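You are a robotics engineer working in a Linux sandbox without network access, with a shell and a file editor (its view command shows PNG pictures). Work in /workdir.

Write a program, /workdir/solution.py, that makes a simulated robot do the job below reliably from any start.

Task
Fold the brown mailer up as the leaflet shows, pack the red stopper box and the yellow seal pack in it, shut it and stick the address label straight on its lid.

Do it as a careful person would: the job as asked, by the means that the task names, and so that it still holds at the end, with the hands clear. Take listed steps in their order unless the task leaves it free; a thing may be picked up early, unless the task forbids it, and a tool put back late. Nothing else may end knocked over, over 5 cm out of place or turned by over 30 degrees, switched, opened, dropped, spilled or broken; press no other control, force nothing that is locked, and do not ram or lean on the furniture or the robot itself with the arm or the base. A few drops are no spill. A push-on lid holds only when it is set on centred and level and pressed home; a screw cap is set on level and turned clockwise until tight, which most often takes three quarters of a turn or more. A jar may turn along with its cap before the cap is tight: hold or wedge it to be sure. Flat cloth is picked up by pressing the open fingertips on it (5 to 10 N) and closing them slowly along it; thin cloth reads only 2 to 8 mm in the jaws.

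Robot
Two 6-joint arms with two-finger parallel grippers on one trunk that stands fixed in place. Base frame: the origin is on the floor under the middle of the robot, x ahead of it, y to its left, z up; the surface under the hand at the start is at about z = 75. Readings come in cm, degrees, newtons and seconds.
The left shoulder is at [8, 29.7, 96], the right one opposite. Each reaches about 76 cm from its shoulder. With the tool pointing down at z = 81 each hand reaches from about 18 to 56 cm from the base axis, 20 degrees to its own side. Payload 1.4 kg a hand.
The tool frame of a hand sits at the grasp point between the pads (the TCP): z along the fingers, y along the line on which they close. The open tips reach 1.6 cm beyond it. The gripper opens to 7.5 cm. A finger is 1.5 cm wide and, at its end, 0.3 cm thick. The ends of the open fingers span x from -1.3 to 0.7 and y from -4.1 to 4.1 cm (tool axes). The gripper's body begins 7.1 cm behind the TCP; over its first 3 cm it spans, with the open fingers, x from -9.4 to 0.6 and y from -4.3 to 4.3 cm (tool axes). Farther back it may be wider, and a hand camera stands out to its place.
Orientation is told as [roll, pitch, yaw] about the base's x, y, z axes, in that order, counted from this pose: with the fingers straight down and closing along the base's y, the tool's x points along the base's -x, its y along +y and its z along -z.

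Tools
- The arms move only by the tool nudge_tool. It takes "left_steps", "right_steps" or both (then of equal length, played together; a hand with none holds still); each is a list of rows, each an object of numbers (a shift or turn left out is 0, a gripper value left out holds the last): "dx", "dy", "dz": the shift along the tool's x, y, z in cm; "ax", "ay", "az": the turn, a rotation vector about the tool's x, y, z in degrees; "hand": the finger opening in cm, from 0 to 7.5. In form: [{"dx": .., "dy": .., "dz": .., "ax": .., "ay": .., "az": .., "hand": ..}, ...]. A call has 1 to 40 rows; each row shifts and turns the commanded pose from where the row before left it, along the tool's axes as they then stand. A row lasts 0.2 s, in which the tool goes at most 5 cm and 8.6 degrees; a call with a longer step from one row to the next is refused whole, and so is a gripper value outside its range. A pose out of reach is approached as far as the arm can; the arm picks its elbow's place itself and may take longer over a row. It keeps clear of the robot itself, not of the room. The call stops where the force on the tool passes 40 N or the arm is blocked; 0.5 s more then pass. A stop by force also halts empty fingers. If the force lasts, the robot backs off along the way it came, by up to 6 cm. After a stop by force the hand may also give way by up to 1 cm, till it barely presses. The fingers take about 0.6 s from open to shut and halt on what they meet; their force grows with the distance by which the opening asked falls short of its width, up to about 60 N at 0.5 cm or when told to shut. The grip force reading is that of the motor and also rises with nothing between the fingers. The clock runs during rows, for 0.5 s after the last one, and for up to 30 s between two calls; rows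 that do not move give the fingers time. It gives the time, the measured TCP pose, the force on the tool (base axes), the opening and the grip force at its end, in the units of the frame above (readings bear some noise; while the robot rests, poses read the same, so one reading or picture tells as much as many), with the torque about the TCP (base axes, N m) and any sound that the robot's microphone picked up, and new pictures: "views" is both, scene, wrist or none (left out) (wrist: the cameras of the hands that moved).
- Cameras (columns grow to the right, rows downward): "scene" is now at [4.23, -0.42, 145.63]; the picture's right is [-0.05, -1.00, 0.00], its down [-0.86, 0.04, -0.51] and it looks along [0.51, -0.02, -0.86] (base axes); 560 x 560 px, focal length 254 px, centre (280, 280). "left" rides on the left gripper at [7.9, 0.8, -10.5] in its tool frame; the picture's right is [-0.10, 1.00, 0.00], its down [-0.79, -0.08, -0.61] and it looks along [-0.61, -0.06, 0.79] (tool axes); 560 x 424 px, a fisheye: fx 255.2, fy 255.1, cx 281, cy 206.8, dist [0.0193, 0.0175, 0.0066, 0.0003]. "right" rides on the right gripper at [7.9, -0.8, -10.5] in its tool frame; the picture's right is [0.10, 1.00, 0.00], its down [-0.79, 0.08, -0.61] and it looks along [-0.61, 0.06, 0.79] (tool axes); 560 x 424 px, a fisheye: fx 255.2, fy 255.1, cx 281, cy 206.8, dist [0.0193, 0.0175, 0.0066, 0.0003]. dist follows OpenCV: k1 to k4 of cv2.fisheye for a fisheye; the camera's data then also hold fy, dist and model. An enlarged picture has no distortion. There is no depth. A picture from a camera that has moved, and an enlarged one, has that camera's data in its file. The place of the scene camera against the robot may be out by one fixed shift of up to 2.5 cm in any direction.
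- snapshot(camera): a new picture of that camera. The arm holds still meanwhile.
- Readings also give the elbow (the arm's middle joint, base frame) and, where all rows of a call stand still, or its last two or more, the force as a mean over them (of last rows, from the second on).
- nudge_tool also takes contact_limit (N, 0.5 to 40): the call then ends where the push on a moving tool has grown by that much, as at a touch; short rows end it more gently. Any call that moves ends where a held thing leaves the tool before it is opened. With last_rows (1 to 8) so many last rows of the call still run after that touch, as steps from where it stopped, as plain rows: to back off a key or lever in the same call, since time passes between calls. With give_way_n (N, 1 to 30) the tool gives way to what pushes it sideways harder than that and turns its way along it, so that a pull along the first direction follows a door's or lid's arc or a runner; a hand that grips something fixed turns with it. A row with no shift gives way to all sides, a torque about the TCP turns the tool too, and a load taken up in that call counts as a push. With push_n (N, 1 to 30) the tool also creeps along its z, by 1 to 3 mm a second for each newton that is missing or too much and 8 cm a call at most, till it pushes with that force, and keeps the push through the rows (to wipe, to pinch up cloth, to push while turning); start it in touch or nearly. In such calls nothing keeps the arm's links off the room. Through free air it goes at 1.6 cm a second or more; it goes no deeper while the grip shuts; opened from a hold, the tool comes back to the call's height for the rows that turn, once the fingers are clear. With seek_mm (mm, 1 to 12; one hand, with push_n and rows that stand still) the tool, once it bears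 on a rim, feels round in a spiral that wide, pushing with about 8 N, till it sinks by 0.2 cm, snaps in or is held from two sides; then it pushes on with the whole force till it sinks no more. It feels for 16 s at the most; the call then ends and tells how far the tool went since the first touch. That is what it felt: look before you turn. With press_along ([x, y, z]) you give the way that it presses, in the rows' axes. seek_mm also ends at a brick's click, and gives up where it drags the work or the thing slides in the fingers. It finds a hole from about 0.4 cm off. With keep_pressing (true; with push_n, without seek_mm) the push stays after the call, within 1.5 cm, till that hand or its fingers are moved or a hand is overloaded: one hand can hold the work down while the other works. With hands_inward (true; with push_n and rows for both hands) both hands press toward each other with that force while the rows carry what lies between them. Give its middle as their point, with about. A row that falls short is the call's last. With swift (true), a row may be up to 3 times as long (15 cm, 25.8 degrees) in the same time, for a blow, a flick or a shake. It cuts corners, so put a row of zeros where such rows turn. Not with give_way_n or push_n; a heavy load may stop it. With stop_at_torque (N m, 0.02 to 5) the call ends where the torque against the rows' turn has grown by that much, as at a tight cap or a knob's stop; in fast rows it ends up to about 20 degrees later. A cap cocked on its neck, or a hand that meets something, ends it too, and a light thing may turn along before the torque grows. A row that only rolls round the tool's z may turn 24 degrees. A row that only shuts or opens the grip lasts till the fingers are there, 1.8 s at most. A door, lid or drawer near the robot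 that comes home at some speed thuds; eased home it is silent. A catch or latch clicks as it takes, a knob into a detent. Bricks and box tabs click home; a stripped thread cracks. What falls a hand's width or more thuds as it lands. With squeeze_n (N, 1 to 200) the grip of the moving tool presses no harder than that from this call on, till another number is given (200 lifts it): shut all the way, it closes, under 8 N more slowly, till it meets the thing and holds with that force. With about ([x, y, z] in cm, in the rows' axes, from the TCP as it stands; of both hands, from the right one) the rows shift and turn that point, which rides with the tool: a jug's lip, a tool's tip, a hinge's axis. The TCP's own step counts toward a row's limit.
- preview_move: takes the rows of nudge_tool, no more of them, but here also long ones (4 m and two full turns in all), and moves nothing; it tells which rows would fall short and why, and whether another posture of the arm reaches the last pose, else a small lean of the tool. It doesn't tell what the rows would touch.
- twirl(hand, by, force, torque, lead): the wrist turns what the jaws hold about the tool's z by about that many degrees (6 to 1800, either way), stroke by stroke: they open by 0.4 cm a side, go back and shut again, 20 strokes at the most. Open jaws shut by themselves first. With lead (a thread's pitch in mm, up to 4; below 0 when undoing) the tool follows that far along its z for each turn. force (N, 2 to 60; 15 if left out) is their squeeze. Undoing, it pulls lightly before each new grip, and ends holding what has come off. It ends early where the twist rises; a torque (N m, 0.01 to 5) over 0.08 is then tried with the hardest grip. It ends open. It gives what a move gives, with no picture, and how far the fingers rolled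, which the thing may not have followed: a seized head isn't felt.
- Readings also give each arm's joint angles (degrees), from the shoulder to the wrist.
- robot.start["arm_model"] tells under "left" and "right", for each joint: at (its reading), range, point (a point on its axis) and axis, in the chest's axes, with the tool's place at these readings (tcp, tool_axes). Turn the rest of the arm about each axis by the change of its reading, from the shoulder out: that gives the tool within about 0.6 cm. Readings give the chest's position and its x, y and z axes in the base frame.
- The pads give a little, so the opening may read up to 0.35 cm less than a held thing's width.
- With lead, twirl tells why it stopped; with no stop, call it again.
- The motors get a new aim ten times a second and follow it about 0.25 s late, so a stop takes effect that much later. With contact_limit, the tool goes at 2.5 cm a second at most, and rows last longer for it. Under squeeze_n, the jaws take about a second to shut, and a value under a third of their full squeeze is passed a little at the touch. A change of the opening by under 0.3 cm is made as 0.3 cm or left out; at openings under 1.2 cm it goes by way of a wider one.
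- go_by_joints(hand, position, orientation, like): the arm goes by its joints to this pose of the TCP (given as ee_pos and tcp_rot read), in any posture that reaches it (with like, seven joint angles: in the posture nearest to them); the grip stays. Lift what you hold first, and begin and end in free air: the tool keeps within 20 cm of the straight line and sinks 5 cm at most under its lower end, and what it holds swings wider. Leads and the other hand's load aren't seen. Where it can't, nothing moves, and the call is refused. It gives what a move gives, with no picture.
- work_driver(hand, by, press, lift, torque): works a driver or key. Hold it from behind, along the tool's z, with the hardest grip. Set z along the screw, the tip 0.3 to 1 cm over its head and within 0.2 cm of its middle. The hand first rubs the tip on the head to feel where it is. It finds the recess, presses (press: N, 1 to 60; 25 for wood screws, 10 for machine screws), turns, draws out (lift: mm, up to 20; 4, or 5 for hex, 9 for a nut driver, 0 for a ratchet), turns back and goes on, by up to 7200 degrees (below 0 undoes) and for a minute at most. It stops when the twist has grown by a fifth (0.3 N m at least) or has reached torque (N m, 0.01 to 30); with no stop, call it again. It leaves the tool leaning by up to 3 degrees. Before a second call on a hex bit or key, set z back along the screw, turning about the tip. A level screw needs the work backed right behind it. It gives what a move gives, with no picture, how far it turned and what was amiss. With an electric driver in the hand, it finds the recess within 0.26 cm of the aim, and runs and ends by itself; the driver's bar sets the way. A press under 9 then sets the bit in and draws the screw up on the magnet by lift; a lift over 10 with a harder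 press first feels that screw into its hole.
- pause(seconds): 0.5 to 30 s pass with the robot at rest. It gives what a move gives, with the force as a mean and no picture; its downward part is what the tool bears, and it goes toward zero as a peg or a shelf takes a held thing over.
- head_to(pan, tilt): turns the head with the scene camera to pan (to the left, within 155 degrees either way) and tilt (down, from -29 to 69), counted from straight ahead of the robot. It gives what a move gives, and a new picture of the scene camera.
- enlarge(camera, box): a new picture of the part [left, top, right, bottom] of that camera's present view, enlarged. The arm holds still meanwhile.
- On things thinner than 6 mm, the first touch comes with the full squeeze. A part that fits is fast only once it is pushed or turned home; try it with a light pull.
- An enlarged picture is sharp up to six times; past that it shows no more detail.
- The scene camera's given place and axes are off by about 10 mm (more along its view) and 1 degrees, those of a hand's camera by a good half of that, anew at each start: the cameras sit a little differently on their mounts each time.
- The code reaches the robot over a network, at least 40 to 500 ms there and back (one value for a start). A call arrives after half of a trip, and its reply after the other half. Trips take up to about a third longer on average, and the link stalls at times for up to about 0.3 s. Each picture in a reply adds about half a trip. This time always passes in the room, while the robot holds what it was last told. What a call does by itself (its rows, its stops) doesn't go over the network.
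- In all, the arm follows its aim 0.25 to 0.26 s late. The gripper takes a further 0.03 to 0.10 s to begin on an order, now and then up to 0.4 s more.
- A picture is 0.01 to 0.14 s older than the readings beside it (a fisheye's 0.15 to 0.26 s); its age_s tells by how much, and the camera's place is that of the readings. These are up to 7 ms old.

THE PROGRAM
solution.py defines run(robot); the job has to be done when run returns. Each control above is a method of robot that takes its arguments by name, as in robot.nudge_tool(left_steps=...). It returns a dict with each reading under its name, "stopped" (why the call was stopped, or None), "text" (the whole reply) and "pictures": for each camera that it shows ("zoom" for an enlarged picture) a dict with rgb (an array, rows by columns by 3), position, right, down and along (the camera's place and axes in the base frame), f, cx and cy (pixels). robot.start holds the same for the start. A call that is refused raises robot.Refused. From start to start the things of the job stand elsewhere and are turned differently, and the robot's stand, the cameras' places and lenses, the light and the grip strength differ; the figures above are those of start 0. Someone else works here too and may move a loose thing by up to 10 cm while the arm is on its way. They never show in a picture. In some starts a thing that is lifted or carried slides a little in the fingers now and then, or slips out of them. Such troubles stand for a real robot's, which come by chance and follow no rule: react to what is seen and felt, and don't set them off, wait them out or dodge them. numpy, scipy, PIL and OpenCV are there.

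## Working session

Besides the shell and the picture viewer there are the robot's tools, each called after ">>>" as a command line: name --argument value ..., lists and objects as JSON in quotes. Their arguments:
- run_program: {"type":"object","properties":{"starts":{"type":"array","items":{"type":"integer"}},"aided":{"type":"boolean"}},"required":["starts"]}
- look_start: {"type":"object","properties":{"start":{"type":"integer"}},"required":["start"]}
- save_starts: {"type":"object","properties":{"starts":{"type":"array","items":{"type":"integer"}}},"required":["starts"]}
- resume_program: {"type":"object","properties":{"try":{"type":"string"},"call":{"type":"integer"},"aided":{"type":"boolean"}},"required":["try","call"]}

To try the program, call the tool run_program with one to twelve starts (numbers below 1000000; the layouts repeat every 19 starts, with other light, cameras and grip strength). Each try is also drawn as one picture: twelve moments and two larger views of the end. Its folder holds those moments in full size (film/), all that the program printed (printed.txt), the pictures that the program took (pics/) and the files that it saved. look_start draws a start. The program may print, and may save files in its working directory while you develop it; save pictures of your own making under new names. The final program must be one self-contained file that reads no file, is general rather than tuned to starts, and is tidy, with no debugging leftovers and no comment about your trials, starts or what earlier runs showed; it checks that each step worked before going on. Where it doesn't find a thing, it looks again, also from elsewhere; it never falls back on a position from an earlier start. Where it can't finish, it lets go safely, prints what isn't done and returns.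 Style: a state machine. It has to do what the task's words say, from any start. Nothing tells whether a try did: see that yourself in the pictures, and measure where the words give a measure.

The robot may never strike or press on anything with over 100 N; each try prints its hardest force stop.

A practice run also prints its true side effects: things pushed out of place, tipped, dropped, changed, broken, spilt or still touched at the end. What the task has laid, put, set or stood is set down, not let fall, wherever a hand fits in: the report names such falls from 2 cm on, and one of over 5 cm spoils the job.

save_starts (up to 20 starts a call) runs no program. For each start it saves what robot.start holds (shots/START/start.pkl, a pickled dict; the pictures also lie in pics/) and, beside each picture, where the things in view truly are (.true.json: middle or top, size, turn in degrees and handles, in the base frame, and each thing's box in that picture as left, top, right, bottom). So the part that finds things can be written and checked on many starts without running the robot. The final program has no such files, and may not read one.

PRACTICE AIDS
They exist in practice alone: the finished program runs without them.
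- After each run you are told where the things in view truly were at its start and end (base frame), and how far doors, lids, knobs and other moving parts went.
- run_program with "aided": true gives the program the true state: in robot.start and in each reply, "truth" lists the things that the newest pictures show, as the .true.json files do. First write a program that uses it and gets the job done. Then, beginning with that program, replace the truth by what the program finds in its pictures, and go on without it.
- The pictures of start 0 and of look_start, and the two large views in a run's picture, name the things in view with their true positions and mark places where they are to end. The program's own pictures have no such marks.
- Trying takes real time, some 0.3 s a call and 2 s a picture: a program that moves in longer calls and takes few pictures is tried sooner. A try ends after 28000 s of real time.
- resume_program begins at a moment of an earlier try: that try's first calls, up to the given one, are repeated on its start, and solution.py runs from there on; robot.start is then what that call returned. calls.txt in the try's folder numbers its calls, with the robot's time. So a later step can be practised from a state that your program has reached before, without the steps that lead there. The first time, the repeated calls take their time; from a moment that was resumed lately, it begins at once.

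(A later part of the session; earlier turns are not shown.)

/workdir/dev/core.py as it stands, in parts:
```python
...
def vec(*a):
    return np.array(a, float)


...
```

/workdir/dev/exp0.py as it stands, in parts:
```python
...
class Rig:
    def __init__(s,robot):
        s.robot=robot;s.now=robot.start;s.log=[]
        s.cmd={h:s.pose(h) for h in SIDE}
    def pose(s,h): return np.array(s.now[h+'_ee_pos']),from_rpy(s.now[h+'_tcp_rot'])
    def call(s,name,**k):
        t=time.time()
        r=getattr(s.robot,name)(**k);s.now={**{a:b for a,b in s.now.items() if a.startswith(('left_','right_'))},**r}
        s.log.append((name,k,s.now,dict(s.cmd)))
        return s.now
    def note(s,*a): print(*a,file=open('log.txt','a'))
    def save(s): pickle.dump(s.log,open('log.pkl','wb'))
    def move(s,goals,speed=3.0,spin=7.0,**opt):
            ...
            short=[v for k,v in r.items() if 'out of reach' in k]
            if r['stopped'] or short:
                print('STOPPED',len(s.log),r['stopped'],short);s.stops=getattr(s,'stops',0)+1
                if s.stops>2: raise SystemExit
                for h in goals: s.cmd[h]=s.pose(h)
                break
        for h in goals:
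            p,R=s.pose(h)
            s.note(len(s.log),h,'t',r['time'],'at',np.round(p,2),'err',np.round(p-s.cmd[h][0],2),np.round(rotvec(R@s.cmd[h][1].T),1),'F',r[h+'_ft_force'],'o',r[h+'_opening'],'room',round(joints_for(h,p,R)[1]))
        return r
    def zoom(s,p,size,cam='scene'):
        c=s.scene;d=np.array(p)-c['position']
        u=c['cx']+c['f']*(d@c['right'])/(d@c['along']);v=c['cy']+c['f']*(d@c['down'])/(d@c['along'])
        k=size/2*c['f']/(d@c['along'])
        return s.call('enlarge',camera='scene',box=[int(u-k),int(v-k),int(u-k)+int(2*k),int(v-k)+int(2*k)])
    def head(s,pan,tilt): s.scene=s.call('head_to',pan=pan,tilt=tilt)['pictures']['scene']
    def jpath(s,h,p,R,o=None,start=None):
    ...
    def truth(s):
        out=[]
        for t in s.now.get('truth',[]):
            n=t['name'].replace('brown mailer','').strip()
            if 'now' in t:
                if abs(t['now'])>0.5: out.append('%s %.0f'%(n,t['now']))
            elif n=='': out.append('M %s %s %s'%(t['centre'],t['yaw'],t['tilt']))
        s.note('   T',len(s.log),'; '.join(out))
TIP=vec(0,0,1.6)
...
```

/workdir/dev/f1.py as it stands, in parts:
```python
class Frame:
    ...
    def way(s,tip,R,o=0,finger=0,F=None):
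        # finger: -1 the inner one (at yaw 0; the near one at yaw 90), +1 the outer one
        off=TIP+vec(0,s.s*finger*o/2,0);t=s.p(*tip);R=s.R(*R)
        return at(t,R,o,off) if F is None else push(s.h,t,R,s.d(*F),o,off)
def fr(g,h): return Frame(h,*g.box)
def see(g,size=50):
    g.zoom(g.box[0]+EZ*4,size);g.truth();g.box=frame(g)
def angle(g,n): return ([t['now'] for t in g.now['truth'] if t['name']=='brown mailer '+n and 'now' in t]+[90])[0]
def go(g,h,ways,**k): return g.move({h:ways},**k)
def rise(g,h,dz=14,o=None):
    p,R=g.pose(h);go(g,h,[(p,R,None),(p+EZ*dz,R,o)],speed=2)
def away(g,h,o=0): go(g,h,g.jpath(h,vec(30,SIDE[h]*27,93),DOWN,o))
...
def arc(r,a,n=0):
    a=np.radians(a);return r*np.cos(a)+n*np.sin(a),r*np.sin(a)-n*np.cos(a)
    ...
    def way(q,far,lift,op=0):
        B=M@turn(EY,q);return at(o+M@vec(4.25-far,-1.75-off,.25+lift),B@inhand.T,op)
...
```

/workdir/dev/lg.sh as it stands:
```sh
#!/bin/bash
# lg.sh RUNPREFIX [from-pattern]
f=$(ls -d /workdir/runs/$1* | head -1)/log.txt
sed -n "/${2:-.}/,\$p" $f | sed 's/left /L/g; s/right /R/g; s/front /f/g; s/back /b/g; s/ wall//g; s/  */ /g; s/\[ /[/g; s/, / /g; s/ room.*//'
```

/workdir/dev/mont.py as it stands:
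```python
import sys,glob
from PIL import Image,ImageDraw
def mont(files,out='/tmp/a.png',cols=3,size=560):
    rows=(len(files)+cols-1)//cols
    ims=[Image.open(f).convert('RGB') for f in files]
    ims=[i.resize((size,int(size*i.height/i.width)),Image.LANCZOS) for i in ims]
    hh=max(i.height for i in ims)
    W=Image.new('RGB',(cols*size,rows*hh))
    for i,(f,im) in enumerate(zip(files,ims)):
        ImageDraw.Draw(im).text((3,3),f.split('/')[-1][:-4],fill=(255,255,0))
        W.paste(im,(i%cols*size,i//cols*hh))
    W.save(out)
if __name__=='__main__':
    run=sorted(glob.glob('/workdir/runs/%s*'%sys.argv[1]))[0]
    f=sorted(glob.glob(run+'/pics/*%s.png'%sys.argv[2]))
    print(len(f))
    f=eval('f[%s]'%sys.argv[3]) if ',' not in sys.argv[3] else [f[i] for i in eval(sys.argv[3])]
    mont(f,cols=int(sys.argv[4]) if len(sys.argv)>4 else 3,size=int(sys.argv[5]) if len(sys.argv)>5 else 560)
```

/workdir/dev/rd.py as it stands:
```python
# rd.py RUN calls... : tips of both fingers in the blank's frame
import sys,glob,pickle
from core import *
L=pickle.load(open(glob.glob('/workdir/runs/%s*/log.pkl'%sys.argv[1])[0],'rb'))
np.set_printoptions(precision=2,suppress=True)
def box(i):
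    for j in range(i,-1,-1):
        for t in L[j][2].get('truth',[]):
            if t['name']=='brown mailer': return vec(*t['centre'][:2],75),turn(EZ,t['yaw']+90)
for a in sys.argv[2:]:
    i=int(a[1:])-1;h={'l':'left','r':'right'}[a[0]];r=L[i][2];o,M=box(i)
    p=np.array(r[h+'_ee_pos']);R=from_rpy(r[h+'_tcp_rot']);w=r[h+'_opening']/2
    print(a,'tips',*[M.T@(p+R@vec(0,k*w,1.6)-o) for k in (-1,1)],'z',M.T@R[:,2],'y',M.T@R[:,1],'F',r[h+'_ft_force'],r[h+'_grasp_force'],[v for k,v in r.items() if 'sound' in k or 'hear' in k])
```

```bash
cd /workdir/dev; ./lg.sh 021_start28 'stage 5' | cut -c1-150; python rd.py 021_start9 r39 r40 r41;python rd.py 021_start47 r39 r40 r41; python - <<'E'
import pickle
L=pickle.load(open('/workdir/runs/021_start28/log.pkl','rb'))
for i,l in enumerate(L):
    t=l[2]['text']
    for line in t.split('\n'):
        if any(k in line.lower() for k in ('click','sound','heard','micro')): print(i+1,line[:200])
E
```

```text
== stage 5
41 Lt 82.5 at [33.89 29.11 84.32] err [-0.1 0.02 0.14] [0.5 0.1 0. ] F [-1.5 -2.8 0.6] o 0.0
42 Rt 84.1 at [36.99 -9.6 79.14] err [2.03 0.81 1.71] [1.2 -5.2 -1.1] F [-0.2 -0.3 6.3] o 0.2
43 Lt 86.1 at [33.95 24.65 79.08] err [-0.04 0.16 -0.1 ] [0.1 0. -0.1] F [1.3 0.9 -1.4] o 0.0
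44 Rt 87.9 at [36.77 -8.82 79.45] err [1.81 1.04 1.72] [3.2 -4.7 -1.1] F [2.2 -0.5 2.1] o 0.2
 T 45 M [34.5 1.0 75.3] -91.0 1; Rbear 90; Linner 6; Router 1; Lwall top 7; Rwall top 1; bwall 87; Louter 11; Rinner 1; Rfear 1
46 Lt 92.2 at [33.17 13.15 84.53] err [0.27 0.31 0.13] [0.4 -0.5 0.8] F [-1.0 3.6 1.6] o 6.68
 T 47 M [34.2 0.5 75.2] -89.0 0; Rbear 91; Lwall top 9; Linner 6; Louter 90; Lbear 90; Llid wing 1; Rwall top 1; bwall 87; Lfear 1
48 Lt 94.2 at [32.59 9.05 83.86] err [0.19 0.3 0.19] [0.2 -0.8 1. ] F [-2.7 3.3 3.3] o 6.68
 T 49 M [33.8 0.1 75.1] -86.0 0; Lwall top 55; Rbear 94; Linner 10; Louter 90; Lbear 94; Llid wing 1; Rwall top 1; bwall 87; Lfear 1
50 Lt 95.5 at [32.84 7.5 83.19] err [0.08 0.01 0.13] [-0.2 0.1 0.3] F [-1.8 2.4 1.8] o 6.08
 T 51 M [33.8 0.1 75.1] -86.0 0; Lwall top 80; Rbear 94; Linner 10; Louter 90; Lbear 93; Rwall top 1; Llid wing 1; bwall 87
52 Lt 96.9 at [33.11 7.02 81.76] err [-0.1 0.55 0.14] [0.5 0.1 1. ] F [-1.7 4.2 4.0] o 5.22
 T 53 M [33.8 0.1 75.1] -86.0 0; Rbear 94; Lwall top 100; Linner 18; Louter 90; Lbear 92; Rwall top 1; bwall 87; Llid wing 1; Lfear 1
54 Lt 98.8 at [33.67 8.33 80.13] err [0.26 0.32 0.82] [0.1 -0.5 2. ] F [-1.6 1.7 10.0] o 2.08
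 T 55 M [33.8 0.0 75.1] -86.0 0; Linner 83; Louter 90; Rbear 94; Lwall top 83; Lbear 92; Rwall top 1; bwall 87; Llid wing 1; Lfear 1
56 Lt 100.0 at [33.69 8.66 80.04] err [1.14 -1.8 1.66] [-4.6 -2.6 1.2] F [-4.8 3.4 11.1] o 1.8
57 Lt 101.4 at [33.66 9. 79.97] err [0. 0. 0.] [0. 0. 0.] F [-2.8 -5.1 11.4] o 1.2
 T 58 M [33.8 0.1 75.1] -86.0 0; Linner 109; Louter 90; Rbear 94; Lwall top 70; Lbear 90; Rwall top 1; bwall 87; Llid wing 1; Lfear 1
== stage 6
59 Rt 103.8 at [36.65 -9.28 87.12] err [-0.04 -0.15 -0.27] [-0.4 0.5 0.2] F [1.2 1.6 -1.8] o 3.0
60 Rt 107.3 at [34.94 -27.91 84.22] err [0.1 -0.02 0.04] [-0.3 -0.2 0. ] F [1.4 0.4 0.2] o 0.0
61 Lt 109.0 at [33.9 9.99 79.99] err [0.31 -0.06 -0.06] [3. -0.2 -1. ] F [-1.0 -2.5 10.0] o 0.86
62 Rt 111.0 at [34.6 -23.59 79. ] err [0.08 -0.29 -0.18] [0.1 0.2 -0.2] F [1.6 -0.5 -2.0] o 0.0
63 Lt 112.6 at [33.76 9.05 79.89] err [0.1 0.05 -0.08] [3. -0.5 -1. ] F [-3.9 1.3 12.3] o 0.88
 T 64 M [32.4 0.4 75.1] -96.0 0; Linner 108; Louter 90; Lwall top 72; Lbear 90; Rinner 7; Rwall top 8; bwall 83; Lfear 1; Router 12; Rbear 90
65 Rt 114.5 at [31.74 -22.11 81.64] err [0. 0. 0.] [0. 0. 0.] F [1.4 -2.4 0.0] o 1.98
 T 66 M [32.4 0.4 75.1] -96.0 0; Linner 108; Louter 90; Lwall top 72; Lbear 90; Rinner 10; Rwall top 10; Router 26; bwall 83; Lfear 1; Rbear 90
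r39 tips [-11.06  -2.98   2.06] [-14.52  -2.83   1.53] z [ 0.16  0.24 -0.96] y [-0.99  0.04 -0.15] F [0.4, 0.8, 1.8] 0.0 []
r40 tips [-9.26 -3.16  0.8 ] [-12.76  -2.94   0.18] z [ 0.18  0.23 -0.96] y [-0.98  0.06 -0.17] F [-8.0, -1.4, 4.8] 2.3 []
r41 tips [-3.75 -2.29  4.9 ] [-7.24 -2.32  4.77] z [ 0.03  0.27 -0.96] y [-1.   -0.01 -0.04] F [-1.9, -1.4, 0.4] 0.1 []
r39 tips [-11.08  -3.05   2.05] [-14.54  -2.96   1.51] z [ 0.16  0.14 -0.98] y [-0.99  0.03 -0.15] F [-0.8, -1.8, 1.0] 0.2 []
r40 tips [-9.31 -3.09  0.8 ] [-12.81  -2.93   0.2 ] z [ 0.17  0.13 -0.98] y [-0.98  0.05 -0.17] F [-8.1, -1.8, 2.7] 3.2 []
r41 tips [-3.75 -2.18  4.76] [-7.25 -2.16  4.57] z [ 0.06  0.17 -0.98] y [-1.    0.01 -0.06] F [-1.5, -1.6, 0.1] 0.1 []
```

```bash
cd /workdir/dev; python mont.py 021_start85 zoom '0:12' 6 270
```

```text
13
```

View /tmp/a.png

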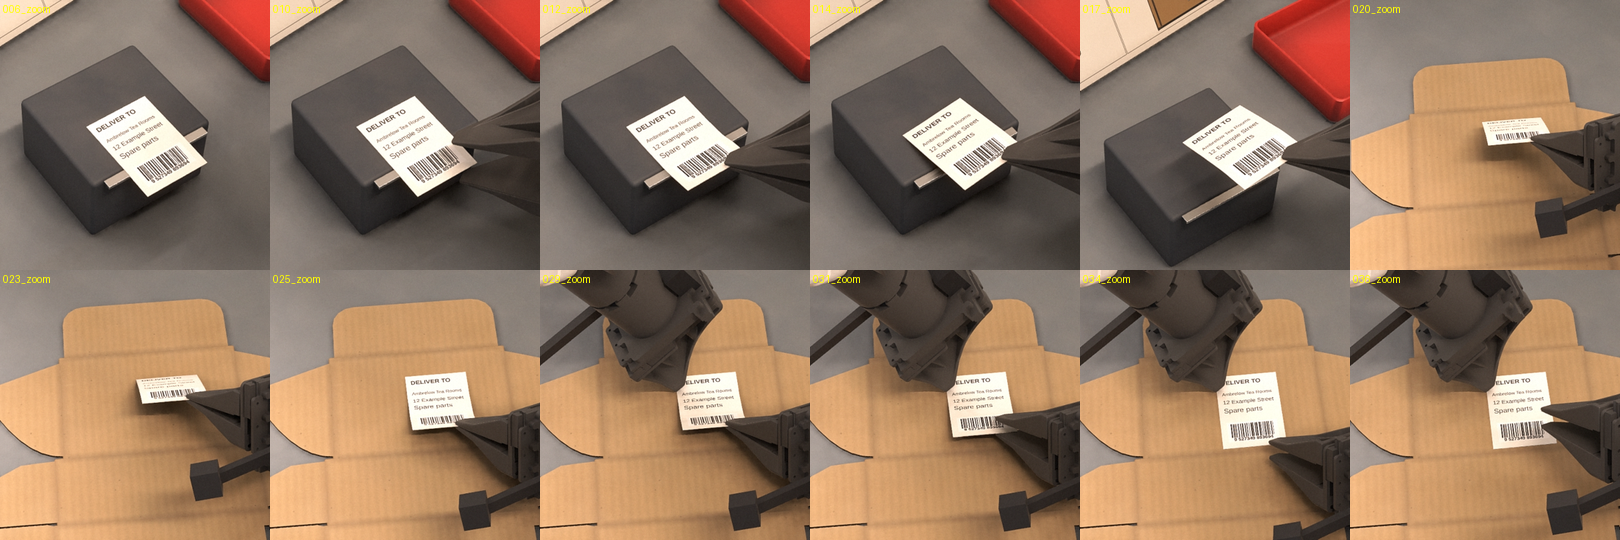

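```bash
cd /workdir/dev; python - <<'E'
import pickle,collections
for run in ('021_start28','021_start85','020_start28'):
    L=pickle.load(open('/workdir/runs/%s/log.pkl'%run,'rb'))
    K=collections.defaultdict(list)
    for i,l in enumerate(L):
        for k in l[2]:
            if not k.startswith(('left_','right_')): K[k].append(i+1)
    print({k:(v if len(v)<5 else len(v)) for k,v in K.items()})
L=pickle.load(open('/workdir/runs/021_start28/log.pkl','rb'))
print(L[55][2]['text'][:900])
E
python rd.py 021_start28 l52 l54 l56 l57 l61 l63; python mont.py 021_start28 zoom '-7:' 4 400; tail -n 30 ../runs/021_start28/calls.txt | cut -c1-150 | head -16
```

```text
{'stopped': 67, 'text': 67, 'time': 48, 'chest position': 48, 'chest axes': 48, 'head pan, tilt': 48, 'truth': 67, 'pictures': 67, "left joints allow a turn about the tool's z of": 26, "right joints allow a turn about the tool's z of": 21, '2.95 times; it has an f, cx and cy of its own': 8, '2.93 times; it has an f, cx and cy of its own': [38, 40], '2.43 times; it has an f, cx and cy of its own': [45], '3.84 times; it has an f, cx and cy of its own': 5, 'left hand out of reach, approached as far as the arm can': [57], '3.66 times; it has an f, cx and cy of its own': [58], '2.42 times; it has an f, cx and cy of its own': [64], 'right hand out of reach, approached as far as the arm can': [65, 67], '3.78 times; it has an f, cx and cy of its own': [66]}
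{'stopped': 34, 'text': 34, 'time': 21, 'chest position': 21, 'chest axes': 21, 'head pan, tilt': 21, 'truth': 34, 'pictures': 34, "left joints allow a turn about the tool's z of": 5, "right joints allow a turn about the tool's z of": 13, '8.23 times; it has an f, cx and cy of its own': [5, 8, 10, 12], '7.78 times; it has an f, cx and cy of its own': [14], '7.00 times; it has an f, cx and cy of its own': [17], '7.37 times; it has an f, cx and cy of its own': 7}
{'stopped': 80, 'text': 80, 'time': 55, 'chest position': 55, 'chest axes': 55, 'head pan, tilt': 55, 'truth': 80, 'pictures': 80, "left joints allow a turn about the tool's z of": 27, "right joints allow a turn about the tool's z of": 27, '2.95 times; it has an f, cx and cy of its own': 8, '2.93 times; it has an f, cx and cy of its own': [38, 40, 80], '2.56 times; it has an f, cx and cy of its own': [45], '3.84 times; it has an f, cx and cy of its own': 5, '3.66 times; it has an f, cx and cy of its own': [58], 'right hand out of reach, approached as far as the arm can': [62], '2.57 times; it has an f, cx and cy of its own': [64], '3.86 times; it has an f, cx and cy of its own': 5, '3.68 times; it has an f, cx and cy of its own': [77]}
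time: 100.0
left_ee_pos: [33.69, 8.66, 80.04]
left_tcp_rot: [-5.7, -32.7, 2.6]
left_ft_force: [-4.8, 3.4, 11.1]
left_moment: [-0.58, 0.24, 0.23]
left_opening: 1.8
left_grasp_force: 32.2
left_joint angles: [41.7, 16.1, 0.0, 134.9, 0.5, 107.7, 38.0]
left_elbow: [13.01, 23.8, 121.4]
right_ee_pos: [36.69, -9.13, 79.39]
right_tcp_rot: [-2.0, -42.7, 0.9]
right_ft_force: [-0.6, -1.7, 5.9]
right_moment: [0.11, -0.03, -0.02]
right_opening: 0.2
right_grasp_force: 59.8
right_joint angles: [43.3, 21.1, 0.0, 134.5, -8.6, 118.9, 34.5]
right_elbow: [14.4, -22.12, 120.61]
left joints allow a turn about the tool's z of: [160.0, -80.0]
chest position: [-0.02, -0.0, 96.0]
chest axes: [[1.0, 0.0, 0.0003], [0.0, 1.0, 0.0], [-0.0003, 0.0, 1.0]]
head pan, tilt: [0.1, 62.0]
l52 tips [0.34 4.04 6.  ] [0.86 9.11 4.87] z [ 0.51 -0.24 -0.83] y [ 0.1   0.97 -0.22] F [-1.7, 4.2, 4.0] 1.0 []
l54 tips [1.22 7.1  3.88] [1.39 9.16 3.7 ] z [ 0.53 -0.12 -0.84] y [ 0.08  0.99 -0.09] F [-1.6, 1.7, 10.0] 27.1 []
l56 tips [1.28 7.57 3.78] [1.42 9.36 3.63] z [ 0.53 -0.11 -0.84] y [ 0.08  0.99 -0.08] F [-4.8, 3.4, 11.1] 32.2 []
l57 tips [1.3  8.13 3.67] [1.37 9.33 3.58] z [ 0.53 -0.1  -0.84] y [ 0.07  0.99 -0.08] F [-2.8, -5.1, 11.4] 32.3 []
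l61 tips [1.49 9.01 3.79] [1.43 9.85 3.59] z [ 0.57 -0.15 -0.81] y [-0.07  0.97 -0.23] F [-1.0, -2.5, 10.0] 33.3 []
l63 tips [1.36 8.35 3.56] [1.28 9.23 3.54] z [ 0.55  0.03 -0.84] y [-0.09  1.   -0.02] F [-3.9, 1.3, 12.3] 33.3 []
19
38 76.8 s enlarge
39 80.1 s nudge_tool
40 80.2 s enlarge
41 82.5 s nudge_tool
42 84.1 s nudge_tool
43 86.1 s nudge_tool
44 87.9 s nudge_tool
45 88.0 s enlarge
46 92.2 s nudge_tool
47 92.3 s enlarge
48 94.2 s nudge_tool
49 94.3 s enlarge
50 95.5 s nudge_tool
51 95.6 s enlarge
52 96.9 s nudge_tool
53 97.0 s enlarge
```

View /tmp/a.png

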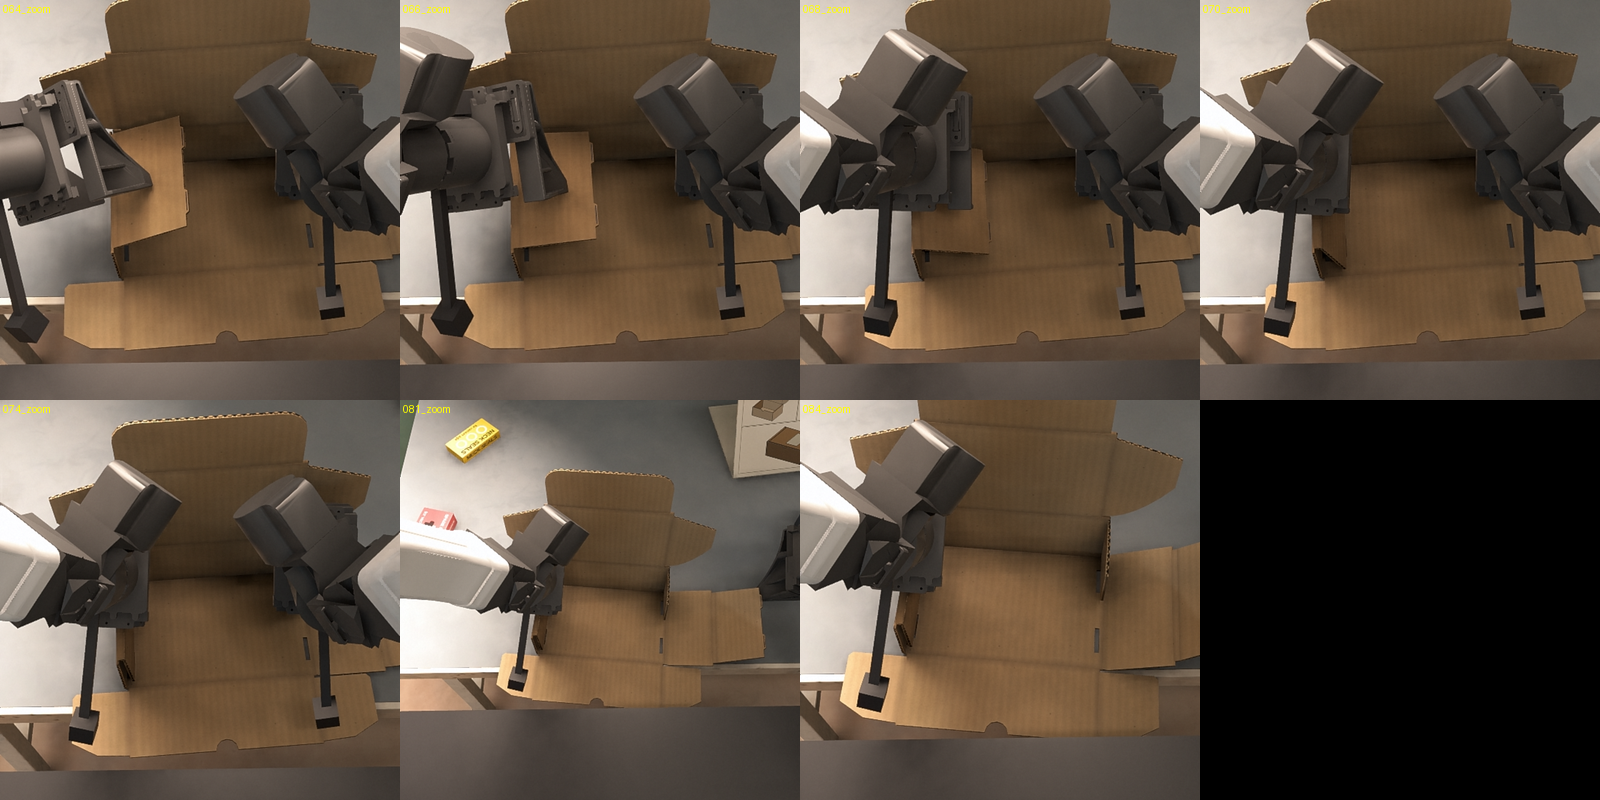

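```bash
cd /workdir/dev; cat > mk.py <<'E'
# mk.py FILES -- RUN:CALL:FUNC ... : build solution.py that dispatches on the resumed moment
import sys,glob,pickle
from core import *
a=sys.argv[1:];k=a.index('--');src=''.join(open(f).read()+'\n' for f in ['core.py','exp0.py']+a[:k]);T={}
for x in a[k+1:]:
    run,call,fn=x.split(':');L=pickle.load(open(glob.glob('/workdir/runs/%s*/log.pkl'%run)[0],'rb'));L=[None]*getattr(L[0][1],'get')('skip',0)+L
    n,_,r,cmd=L[int(call)-1];T[r['time']]=({h:(c[0].tolist(),c[1].tolist()) for h,c in cmd.items()},fn,int(call))
src+='''
RESUME=%r
def run(robot):
    t=robot.start['time'];cmd,fn,call=RESUME[min(RESUME,key=lambda k:abs(k-t))]
    g=Rig(robot);g.cmd={h:(np.array(c[0]),np.array(c[1])) for h,c in cmd.items()};g.skip=call;g.head(0,62);g.log[0][1]['skip']=call
    g.box=(vec(38,0,75),np.eye(3));see(g)
    try: globals()[fn](g)
    finally: g.save()
'''%T
open('../solution.py','w').write(src)
E
sed -i "s/s.note(len(s.log),h,'t'/s.note(len(s.log)+s.skip,h,'t'/; s/s.note('   T',len(s.log),/s.note('   T',len(s.log)+s.skip,/; s/s.robot=robot;s.now/s.skip=0;s.robot=robot;s.now/" exp0.py
python - <<'E'
s=open('/workdir/dev/exp0.py').read()
s=s.replace("        return s.now\n    def note","        for a,b in r.items():\n            if any(w in (a+str(b)[:80]).lower() for w in ('click','sound','heard','thud')) and a not in ('text','truth','pictures'): s.note('   !!',len(s.log)+s.skip,a,b);s.heard=b\n        return s.now\n    def note")
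open('/workdir/dev/exp0.py','w').write(s)
s=open('/workdir/dev/rd.py').read()
s=s.replace("np.set_print","L=[(0,0,{})]*L[0][1].get('skip',0)+L\nnp.set_print")
open('/workdir/dev/rd.py','w').write(s)
E
cat > x1.py <<'E'
def tips(g,h):
    p,R=g.pose(h);w=g.now[h+'_opening']/2;o,M=g.box;g.note('    tips',*[np.round(M.T@(p+R@vec(0,k*w,1.6)-o),2) for k in (-1,1)])
def xa(g):
    h='right'
    for V,t,b,o,N in ((3,14,9,3.5,7),(3,2,12,5,11),(5,6,20,4,9)):
        f=fr(g,h);g.note('-- lift',V,t,b,o,N)
        go(g,h,g.jpath(h,*f.way((-14.5,V,9),(90,t,b),o,-1))+[f.way((-14.5,V,1.3),(90,t,b),o,-1)])
        go(g,h,[f.way((-14.3,V,0),(90,t,b),o,-1,(0,0,-5)),f.way((-13.15,V,0),(90,t,b),o,-1,(8,0,-11)),f.way((-13.15,V,0),(90,t,b),o,-1,(N,0,-3))],speed=.5);tips(g,h)
        for a in (0,3,7,12,18,26,36):
            u,z=arc(7,a);fu,fz=arc(-N,a,-1.5*min(1,a/7))
            go(g,h,[f.way((-6.15-u,V,z+.3*min(1,a/7)),(90,t,b-.4*a),o,-1,(-fu,0,fz))],speed=.6);tips(g,h);g.zoom(f.p(-11,0,0),24);g.truth()
            if a>7 and (g.box[1].T@(g.pose(h)[0]-f.p(-6.15-u,V,0)))[0]>o/2+2: break
        rise(g,h,6);see(g)
        if angle(g,'front wall')>8 and angle(g,'front wall')!=90: break
def xb(g):
    h='left';b=32;f=fr(g,h);U=-.5
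    def step(z,o,F,sq,w=9.5,t=0):
        go(g,h,[f.way((U,w,z),(0,t,b),o,F=F)],speed=.5,squeeze_n=sq);g.zoom(f.p(0,8,3),22);g.truth()
    go(g,h,[f.way((U,10,z),(0,t,b),o,1,(0,-3,-1)) for z,t,o in ((3.2,0,3.8),(2.6,0,3.2))],speed=.8,squeeze_n=40);see(g,30);f=fr(g,h)
    step(2.6,0,(0,0,1),12,9.2);step(2.6,0,(0,0,2),25);step(2.6,0,(0,0,-2),5);step(1.8,0,(0,0,-8),5);step(1.8,0,(0,0,-8),3)
    p,R=g.pose(h)
    for o in (1.5,2.5,4):
        go(g,h,[(p,R,o)]);g.zoom(f.p(0,8,3),22);g.truth()
    if angle(g,'left inner wall')+angle(g,'left wall top')<172:
        step(1.5,0,(0,0,0),50);step(1.5,0,(0,0,-12),8);go(g,h,[(p,R,4)]);g.zoom(f.p(0,8,3),22);g.truth()
    rise(g,h,9);away(g,h);see(g,26)
E
python mk.py f1.py x1.py -- 021_start9:38:xa 021_start28:52:xb
```

```text
(no output)
```

>>> resume_program --try "021_start9" --call 38 --aided true

```text
start 9: the program ran to its end; ended at 114 s after 30 calls; force stops 0; side effects: sp mailer is still touched; picture: runs/022_start9/film.png
truly, at the start (base frame, cm): brown mailer middle [35.9, -0.1, 75.1], turned -85.0 degrees; red stopper box middle [49.5, 30.2, 76.4], turned 166.0 degrees; brown mailer inside top [36.3, 0.0, 75.3], turned -85.0 degrees; yellow seal pack middle [71.4, 25.8, 75.9], turned 138.0 degrees; address label middle [41.0, -39.5, 82.5], turned -91.0 degrees; brown mailer right front ear middle [27.5, -13.1, 75.1], turned to -0.0 degrees (shut 90.0, open 0.0); brown mailer right outer wall middle [37.1, -13.4, 75.1], turned to 0.0 degrees (shut 90.0, open 0.0); brown mailer front wall middle [26.2, -0.9, 75.1], turned to 0.0 degrees (shut 90.0, open 0.0); brown mailer right wall top middle [37.5, -17.3, 75.1], turned to 0.0 degrees (shut 90.0, open 0.0); brown mailer right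 inner wall middle [37.8, -21.1, 75.1], turned to 0.0 degrees (shut 90.0, open 0.0); brown mailer right back ear middle [46.5, -11.4, 75.1], turned to 0.0 degrees (shut 90.0, open 0.0); brown mailer back wall middle [45.5, 0.8, 75.1], turned to -0.0 degrees (shut 90.0, open 0.0); brown mailer left front ear middle [25.2, 11.3, 75.1], turned to -0.0 degrees (shut 90.0, open 0.0); brown mailer left outer wall middle [34.6, 13.3, 75.1], turned to 0.0 degrees (shut 90.0, open 0.0); brown mailer right lid wing middle [56.1, -9.6, 75.1], turned to 0.0 degrees (shut 90.0, open 0.0); brown mailer left back ear middle [44.3, 13.0, 75.1], turned to 0.0 degrees (shut 90.0, open 0.0)
truly, at the end (base frame, cm): brown mailer middle [42.0, 2.0, 75.1], turned -87.0 degrees; red stopper box middle [49.5, 30.2, 76.4], turned 166.0 degrees; brown mailer inside top [42.4, 2.1, 75.3], turned -87.0 degrees; yellow seal pack middle [71.4, 25.8, 75.9], turned 138.0 degrees; address label middle [41.0, -39.5, 82.5], turned -91.0 degrees; brown mailer back wall middle [51.7, 2.6, 75.1], turned to 0.0 degrees (shut 90.0, open 0.0); brown mailer left back ear middle [51.0, 12.3, 77.9], turned to 84.7 degrees (shut 90.0, open 0.0); brown mailer front wall middle [32.4, 1.5, 75.2], turned to -0.0 degrees (shut 90.0, open 0.0); brown mailer left outer wall middle [41.2, 15.4, 75.2], turned to 0.1 degrees (shut 90.0, open 0.0); brown mailer right back ear middle [52.1, -6.9, 77.9], turned to 88.8 degrees (shut 90.0, open 0.0); brown mailer right front ear middle [33.2, -10.8, 75.2], turned to 0.1 degrees (shut 90.0, open 0.0); brown mailer lid middle [61.2, 3.2, 75.2], turned to -0.0 degrees (shut 90.0, open 0.0); brown mailer left wall top middle [41.0, 19.3, 75.2], turned to 0.0 degrees (shut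 90.0, open 0.0); brown mailer right outer wall middle [42.8, -11.3, 75.2], turned to 0.1 degrees (shut 90.0, open 0.0); brown mailer left front ear middle [31.7, 13.7, 75.2], turned to 0.0 degrees (shut 90.0, open 0.0); brown mailer left lid wing middle [60.6, 14.5, 75.2], turned to 0.0 degrees (shut 90.0, open 0.0)
truly, parts that move: brown mailer right front ear turns from 90 (shut) to 0 (open) degrees: -0 at the start, -0 to 0.1 on the way, 0.1 at the end; brown mailer right outer wall turns from 90 (shut) to 0 (open) degrees: 0 at the start, 0 to 0.1 on the way, 0.1 at the end; brown mailer front wall turns from 90 (shut) to 0 (open) degrees: 0 at the start, 0 to 10.1 on the way, -0 at the end; brown mailer right wall top turns from 90 (shut) to 0 (open) degrees: 0 at the start, 0 to 0 on the way, 0 at the end; brown mailer right inner wall turns from 90 (shut) to 0 (open) degrees: 0 at the start, 0 to 0 on the way, 0 at the end; brown mailer right back ear turns from 90 (shut) to 0 (open) degrees: 0 at the start, 0 to 172 on the way, 88.8 at the end; brown mailer back wall turns from 90 (shut) to 0 (open) degrees: -0 at the start, -0.7 to 0.1 on the way, 0 at the end; brown mailer left front ear turns from 90 (shut) to 0 (open) degrees: -0 at the start, -0 to -0 on the way, 0 at the end
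STOPPED 15 None ['row 2 (row 2: the arm would meet the other arm; short by 1.8 cm and 5.0 degrees)']
STOPPED 28 None ['row 4 (row 4: the arm would meet the other arm; short by 1.4 cm and 0.0 degrees)']
STOPPED 30 None ['row 1 (row 1: the arm would meet the other arm; short by 2.1 cm and 1.0 degrees)']
```

>>> resume_program --try "021_start28" --call 52 --aided true

```text
start 28: the program ran to its end; ended at 107 s after 13 calls; force stops 0; side effects: sp mailer right back ear is still touched; sp mailer left side is still touched; sp mailer left inner is still touched; picture: runs/023_start28/film.png
truly, at the start (base frame, cm): brown mailer middle [35.9, -0.1, 75.1], turned -85.0 degrees; red stopper box middle [49.5, 30.2, 76.4], turned 166.0 degrees; brown mailer inside top [36.3, 0.0, 75.3], turned -85.0 degrees; yellow seal pack middle [71.4, 25.8, 75.9], turned 138.0 degrees; address label middle [41.0, -39.5, 82.5], turned -91.0 degrees; brown mailer right front ear middle [27.5, -13.1, 75.1], turned to -0.0 degrees (shut 90.0, open 0.0); brown mailer right outer wall middle [37.1, -13.4, 75.1], turned to 0.0 degrees (shut 90.0, open 0.0); brown mailer right wall top middle [37.5, -17.3, 75.1], turned to 0.0 degrees (shut 90.0, open 0.0); brown mailer right inner wall middle [37.8, -21.1, 75.1], turned to 0.0 degrees (shut 90.0, open 0.0); brown mailer front wall middle [26.2, -0.9, 75.1], turned to 0.0 degrees (shut 90.0, open 0.0); brown mailer right back ear middle [46.5, -11.4, 75.1], turned to 0.0 degrees (shut 90.0, open 0.0); brown mailer back wall middle [45.5, 0.8, 75.1], turned to -0.0 degrees (shut 90.0, open 0.0); brown mailer left front ear middle [25.2, 11.3, 75.1], turned to -0.0 degrees (shut 90.0, open 0.0); brown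 mailer right lid wing middle [56.1, -9.6, 75.1], turned to 0.0 degrees (shut 90.0, open 0.0); brown mailer left outer wall middle [34.6, 13.3, 75.1], turned to 0.0 degrees (shut 90.0, open 0.0); brown mailer lid middle [55.0, 1.7, 75.1], turned to -0.0 degrees (shut 90.0, open 0.0)
truly, at the end (base frame, cm): brown mailer middle [33.8, 0.1, 75.1], turned -86.0 degrees; red stopper box middle [49.5, 30.2, 76.4], turned 166.0 degrees; brown mailer inside top [34.2, 0.1, 75.3], turned -86.0 degrees; yellow seal pack middle [71.4, 25.8, 75.9], turned 138.0 degrees; address label middle [41.0, -39.5, 82.5], turned -91.0 degrees; brown mailer left inner wall middle [33.2, 8.3, 78.9], turned to 81.8 degrees (shut 90.0, open 0.0); brown mailer left outer wall middle [33.1, 9.9, 78.7], turned to 90.2 degrees (shut 90.0, open 0.0); brown mailer right back ear middle [37.9, -9.0, 78.7], turned to 94.4 degrees (shut 90.0, open 0.0); brown mailer left wall top middle [33.1, 9.5, 82.3], turned to 84.0 degrees (shut 90.0, open 0.0); brown mailer left back ear middle [36.7, 9.8, 78.7], turned to 90.3 degrees (shut 90.0, open 0.0); brown mailer right outer wall middle [34.7, -13.3, 75.2], turned to 0.4 degrees (shut 90.0, open 0.0); brown mailer right wall top middle [34.9, -17.2, 75.2], turned to 0.7 degrees (shut 90.0, open 0.0); brown mailer right lid wing middle [41.2, -10.8, 88.3], turned to 0.1 degrees (shut 90.0, open 0.0); brown mailer back wall middle [40.1, 0.5, 78.7], turned to 87.3 degrees (shut 90.0, open 0.0); brown mailer left lid wing middle [39.7, 11.8, 88.3], turned to 0.6 degrees (shut 90.0, open 0.0); brown mailer left front ear middle [23.4, 11.6, 75.2], turned to 1.0 degrees (shut 90.0, open 0.0)
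truly, parts that move: brown mailer right front ear turns from 90 (shut) to 0 (open) degrees: -0 at the start, -0 to 9.7 on the way, 1.2 at the end; brown mailer right outer wall turns from 90 (shut) to 0 (open) degrees: 0 at the start, 0 to 10.4 on the way, 0.4 at the end; brown mailer right wall top turns from 90 (shut) to 0 (open) degrees: 0 at the start, 0 to 0.7 on the way, 0.7 at the end; brown mailer right inner wall turns from 90 (shut) to 0 (open) degrees: 0 at the start, 0 to 0.7 on the way, 0.7 at the end; brown mailer front wall turns from 90 (shut) to 0 (open) degrees: 0 at the start, 0 to 0 on the way, -0 at the end; brown mailer right back ear turns from 90 (shut) to 0 (open) degrees: 0 at the start, 0 to 172 on the way, 94.4 at the end; brown mailer back wall turns from 90 (shut) to 0 (open) degrees: -0 at the start, -0.2 to 88.1 on the way, 87.3 at the end; brown mailer left front ear turns from 90 (shut) to 0 (open) degrees: -0 at the start, -0 to 1.1 on the way, 1 at the end
STOPPED 9 None ["row 4 (row 4: the arm would meet the robot's body; short by 0.4 cm and 1.0 degrees)"]
STOPPED 11 None ["row 1 (row 1: the arm would meet the robot's body; short by 0.4 cm and 1.0 degrees)"]
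STOPPED 13 None ["row 1 (row 1: the arm would meet the robot's body; short by 0.5 cm and 1.0 degrees)"]
```

```bash
cd /workdir/dev; ./lg.sh 022 | cut -c1-130 | sed 's/Lbear [0-9]*//; s/Rbear [0-9]*//' | grep -v "^ T.*\] -8..0 0; *;* *$"; ./lg.sh 023 | cut -c1-130; python rd.py 023 l55 l57; python mont.py 022 zoom '1:7' 6 270
```

```text
-- lift 3 14 9 3.5 7
41 Rt 83.9 at [28.5 -1.47 78.26] err [-0.04 0.11 0.16] [0.1 0. -0.3] F [-0.5 1.3 0.7] o 3.5
42 Rt 88.9 at [30.43 -1.7 77. ] err [-3.36 -0.83 -0.89] [-1.4 7.8 1.3] F [-8.5 -1.7 5.9] o 3.56
 tips [-9.1 -3.3 0.77] [-12.61 -3.14 0.18]
43 Rt 90.0 at [30.46 -1.65 77.03] err [-3.82 -1.35 -1.62] [-2.7 8.9 1.3] F [-8.8 -2.9 0.4] o 3.56
 tips [-9.07 -3.26 0.8 ] [-12.58 -3.09 0.21]
45 Rt 91.0 at [30.48 -1.57 77.3 ] err [-3.95 -1.33 -1.85] [-3.1 8.3 1.3] F [-5.9 -0.1 -0.3] o 3.56
 tips [-9.06 -3.17 1.05] [-12.57 -3.03 0.48]
47 Rt 92.2 at [34.19 -0.16 79.39] err [-0.51 -0.01 -0.43] [0.3 1.1 0.3] F [1.0 3.6 -1.2] o 3.5
 tips [-5.23 -1.77 3.38] [-8.61 -1.56 2.46]
49 Rt 93.2 at [34.71 -0.19 80.13] err [-0.16 0.05 0. ] [-0.1 0.2 -0.4] F [-1.1 -1.0 0.7] o 3.5
 tips [-4.73 -1.82 4.08] [-8.12 -1.62 3.22]
51 Rt 94.8 at [34.52 -0.33 85.73] err [-0.19 -0.14 -0.4 ] [-0.3 0.2 0.1] F [0.0 0.2 -1.6] o 3.5
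-- lift 3 2 12 5 11
53 Rt 96.0 at [32.83 -0.68 85.91] err [0. 0. 0.] [0. 0. 0.] F [-1.3 -1.1 0.8] o 5.0
55 Rt 105.4 at [31.23 -1.45 77.39] err [-5.33 -1.63 -1.75] [-4.4 11.9 1.4] F [-9.9 -1.4 3.6] o 5.08
 tips [-7.64 -3.18 1.43] [-12.58 -3.12 0.24]
56 Rt 106.5 at [31.26 -1.43 77.44] err [-5.64 -1.83 -2.44] [-4.9 12.7 1.4] F [-9.7 -2.6 0.7] o 5.08
 tips [-7.61 -3.16 1.48] [-12.55 -3.11 0.29]
58 Rt 107.4 at [31.31 -1.48 77.6 ] err [-5.74 -1.89 -2.69] [-5. 12.3 1.3] F [-10.6 -2.3 -0.7] o 5.08
 tips [-7.57 -3.21 1.61] [-12.52 -3.16 0.47]
 T 59 M [41.7 2.1 75.1] -88.0 0; fwall 1; ; 
60 Rt 108.6 at [31.68 -1.64 78.17] err [-5.62 -2.07 -2.67] [-5.6 12.3 1.2] F [-10.3 -4.5 -0.2] o 5.08
 tips [-7.23 -3.39 2.12] [-12.21 -3.37 1.09]
 T 61 M [41.9 2.1 75.2] -87.0 0; fwall 7; ; 
62 Rt 109.6 at [31.87 -1.68 78.56] err [-5.63 -2.07 -2.43] [-5.4 12.2 1.1] F [-9.6 -2.7 -1.5] o 5.08
 tips [-7.08 -3.42 2.41] [-12.09 -3.41 1.56]
 T 63 M [42.0 2.0 75.2] -87.0 0; fwall 10; ; 
64 Rt 110.7 at [36.64 -0.11 80.23] err [-1.12 -0.44 -0.9 ] [-0.9 3.5 0.1] F [0.5 -0.1 -0.2] o 5.0
 tips [-2.19 -1.98 4.38] [-7. -1.84 3.01]
66 Rt 112.3 at [36.54 -0.23 84.45] err [0. 0. 0.] [0. 0. 0.] F [-0.8 -0.1 -0.8] o 5.0
-- lift 5 6 20 4 9
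 T 54 M [33.8 0.1 75.1] -86.0 0; Rbear 94; Lwall top 100; Linner 18; Louter 90; Lbear 92; Rwall top 1; bwall 87; Llid wing 1; Lfea
55 Lt 99.6 at [33.19 7.44 80.34] err [0.89 1.09 0.89] [2.3 -2.1 1.7] F [-0.9 2.4 5.4] o 3.18
 T 56 M [33.8 0.1 75.1] -86.0 0; Linner 52; Rbear 94; Louter 90; Lwall top 100; Lbear 91; Rwall top 1; bwall 87; Llid wing 1; Lfea
57 Lt 101.7 at [33.31 8.15 80.11] err [1.21 -0.84 0.91] [-1.9 -2.7 1.4] F [-2.7 -0.4 8.3] o 2.38
 T 58 M [33.8 0.1 75.1] -86.0 0; Linner 69; Louter 90; Rbear 94; Lwall top 94; Lbear 90; Rwall top 1; bwall 87; Llid wing 1; Lfear
59 Lt 103.0 at [33.26 8.18 80.22] err [0.9 -0.92 0.77] [-2.3 -2.3 1.4] F [2.0 0.0 1.3] o 2.0
 T 60 M [33.8 0.1 75.1] -86.0 0; Linner 81; Louter 90; Rbear 94; Lwall top 85; Lbear 91; Rwall top 1; bwall 87; Llid wing 1; Lfear
61 Lt 104.5 at [33.25 8.27 80.14] err [0. 0. 0.] [0. 0. 0.] F [0.3 -0.8 4.7] o 2.0
 T 62 M [33.8 0.1 75.1] -86.0 0; Linner 82; Louter 90; Rbear 94; Lwall top 84; Lbear 90; Rwall top 1; bwall 87; Llid wing 1; Lfear
63 Lt 105.5 at [33.26 8.28 80.15] err [0. 0. 0.] [0. 0. 0.] F [-0.1 1.4 4.7] o 2.0
 T 64 M [33.8 0.1 75.1] -86.0 0; Linner 82; Louter 90; Rbear 94; Lwall top 84; Lbear 90; Rwall top 1; bwall 87; Llid wing 1; Lfear
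l55 tips [0.83 5.73 4.09] [0.8  8.91 3.96] z [ 0.57 -0.03 -0.82] y [-0.01  1.   -0.04] F [-0.9, 2.4, 5.4] 2.3 []
l57 tips [1.03 6.84 3.86] [0.97 9.22 3.75] z [ 0.58 -0.02 -0.82] y [-0.02  1.   -0.04] F [-2.7, -0.4, 8.3] 13.5 []
12
```

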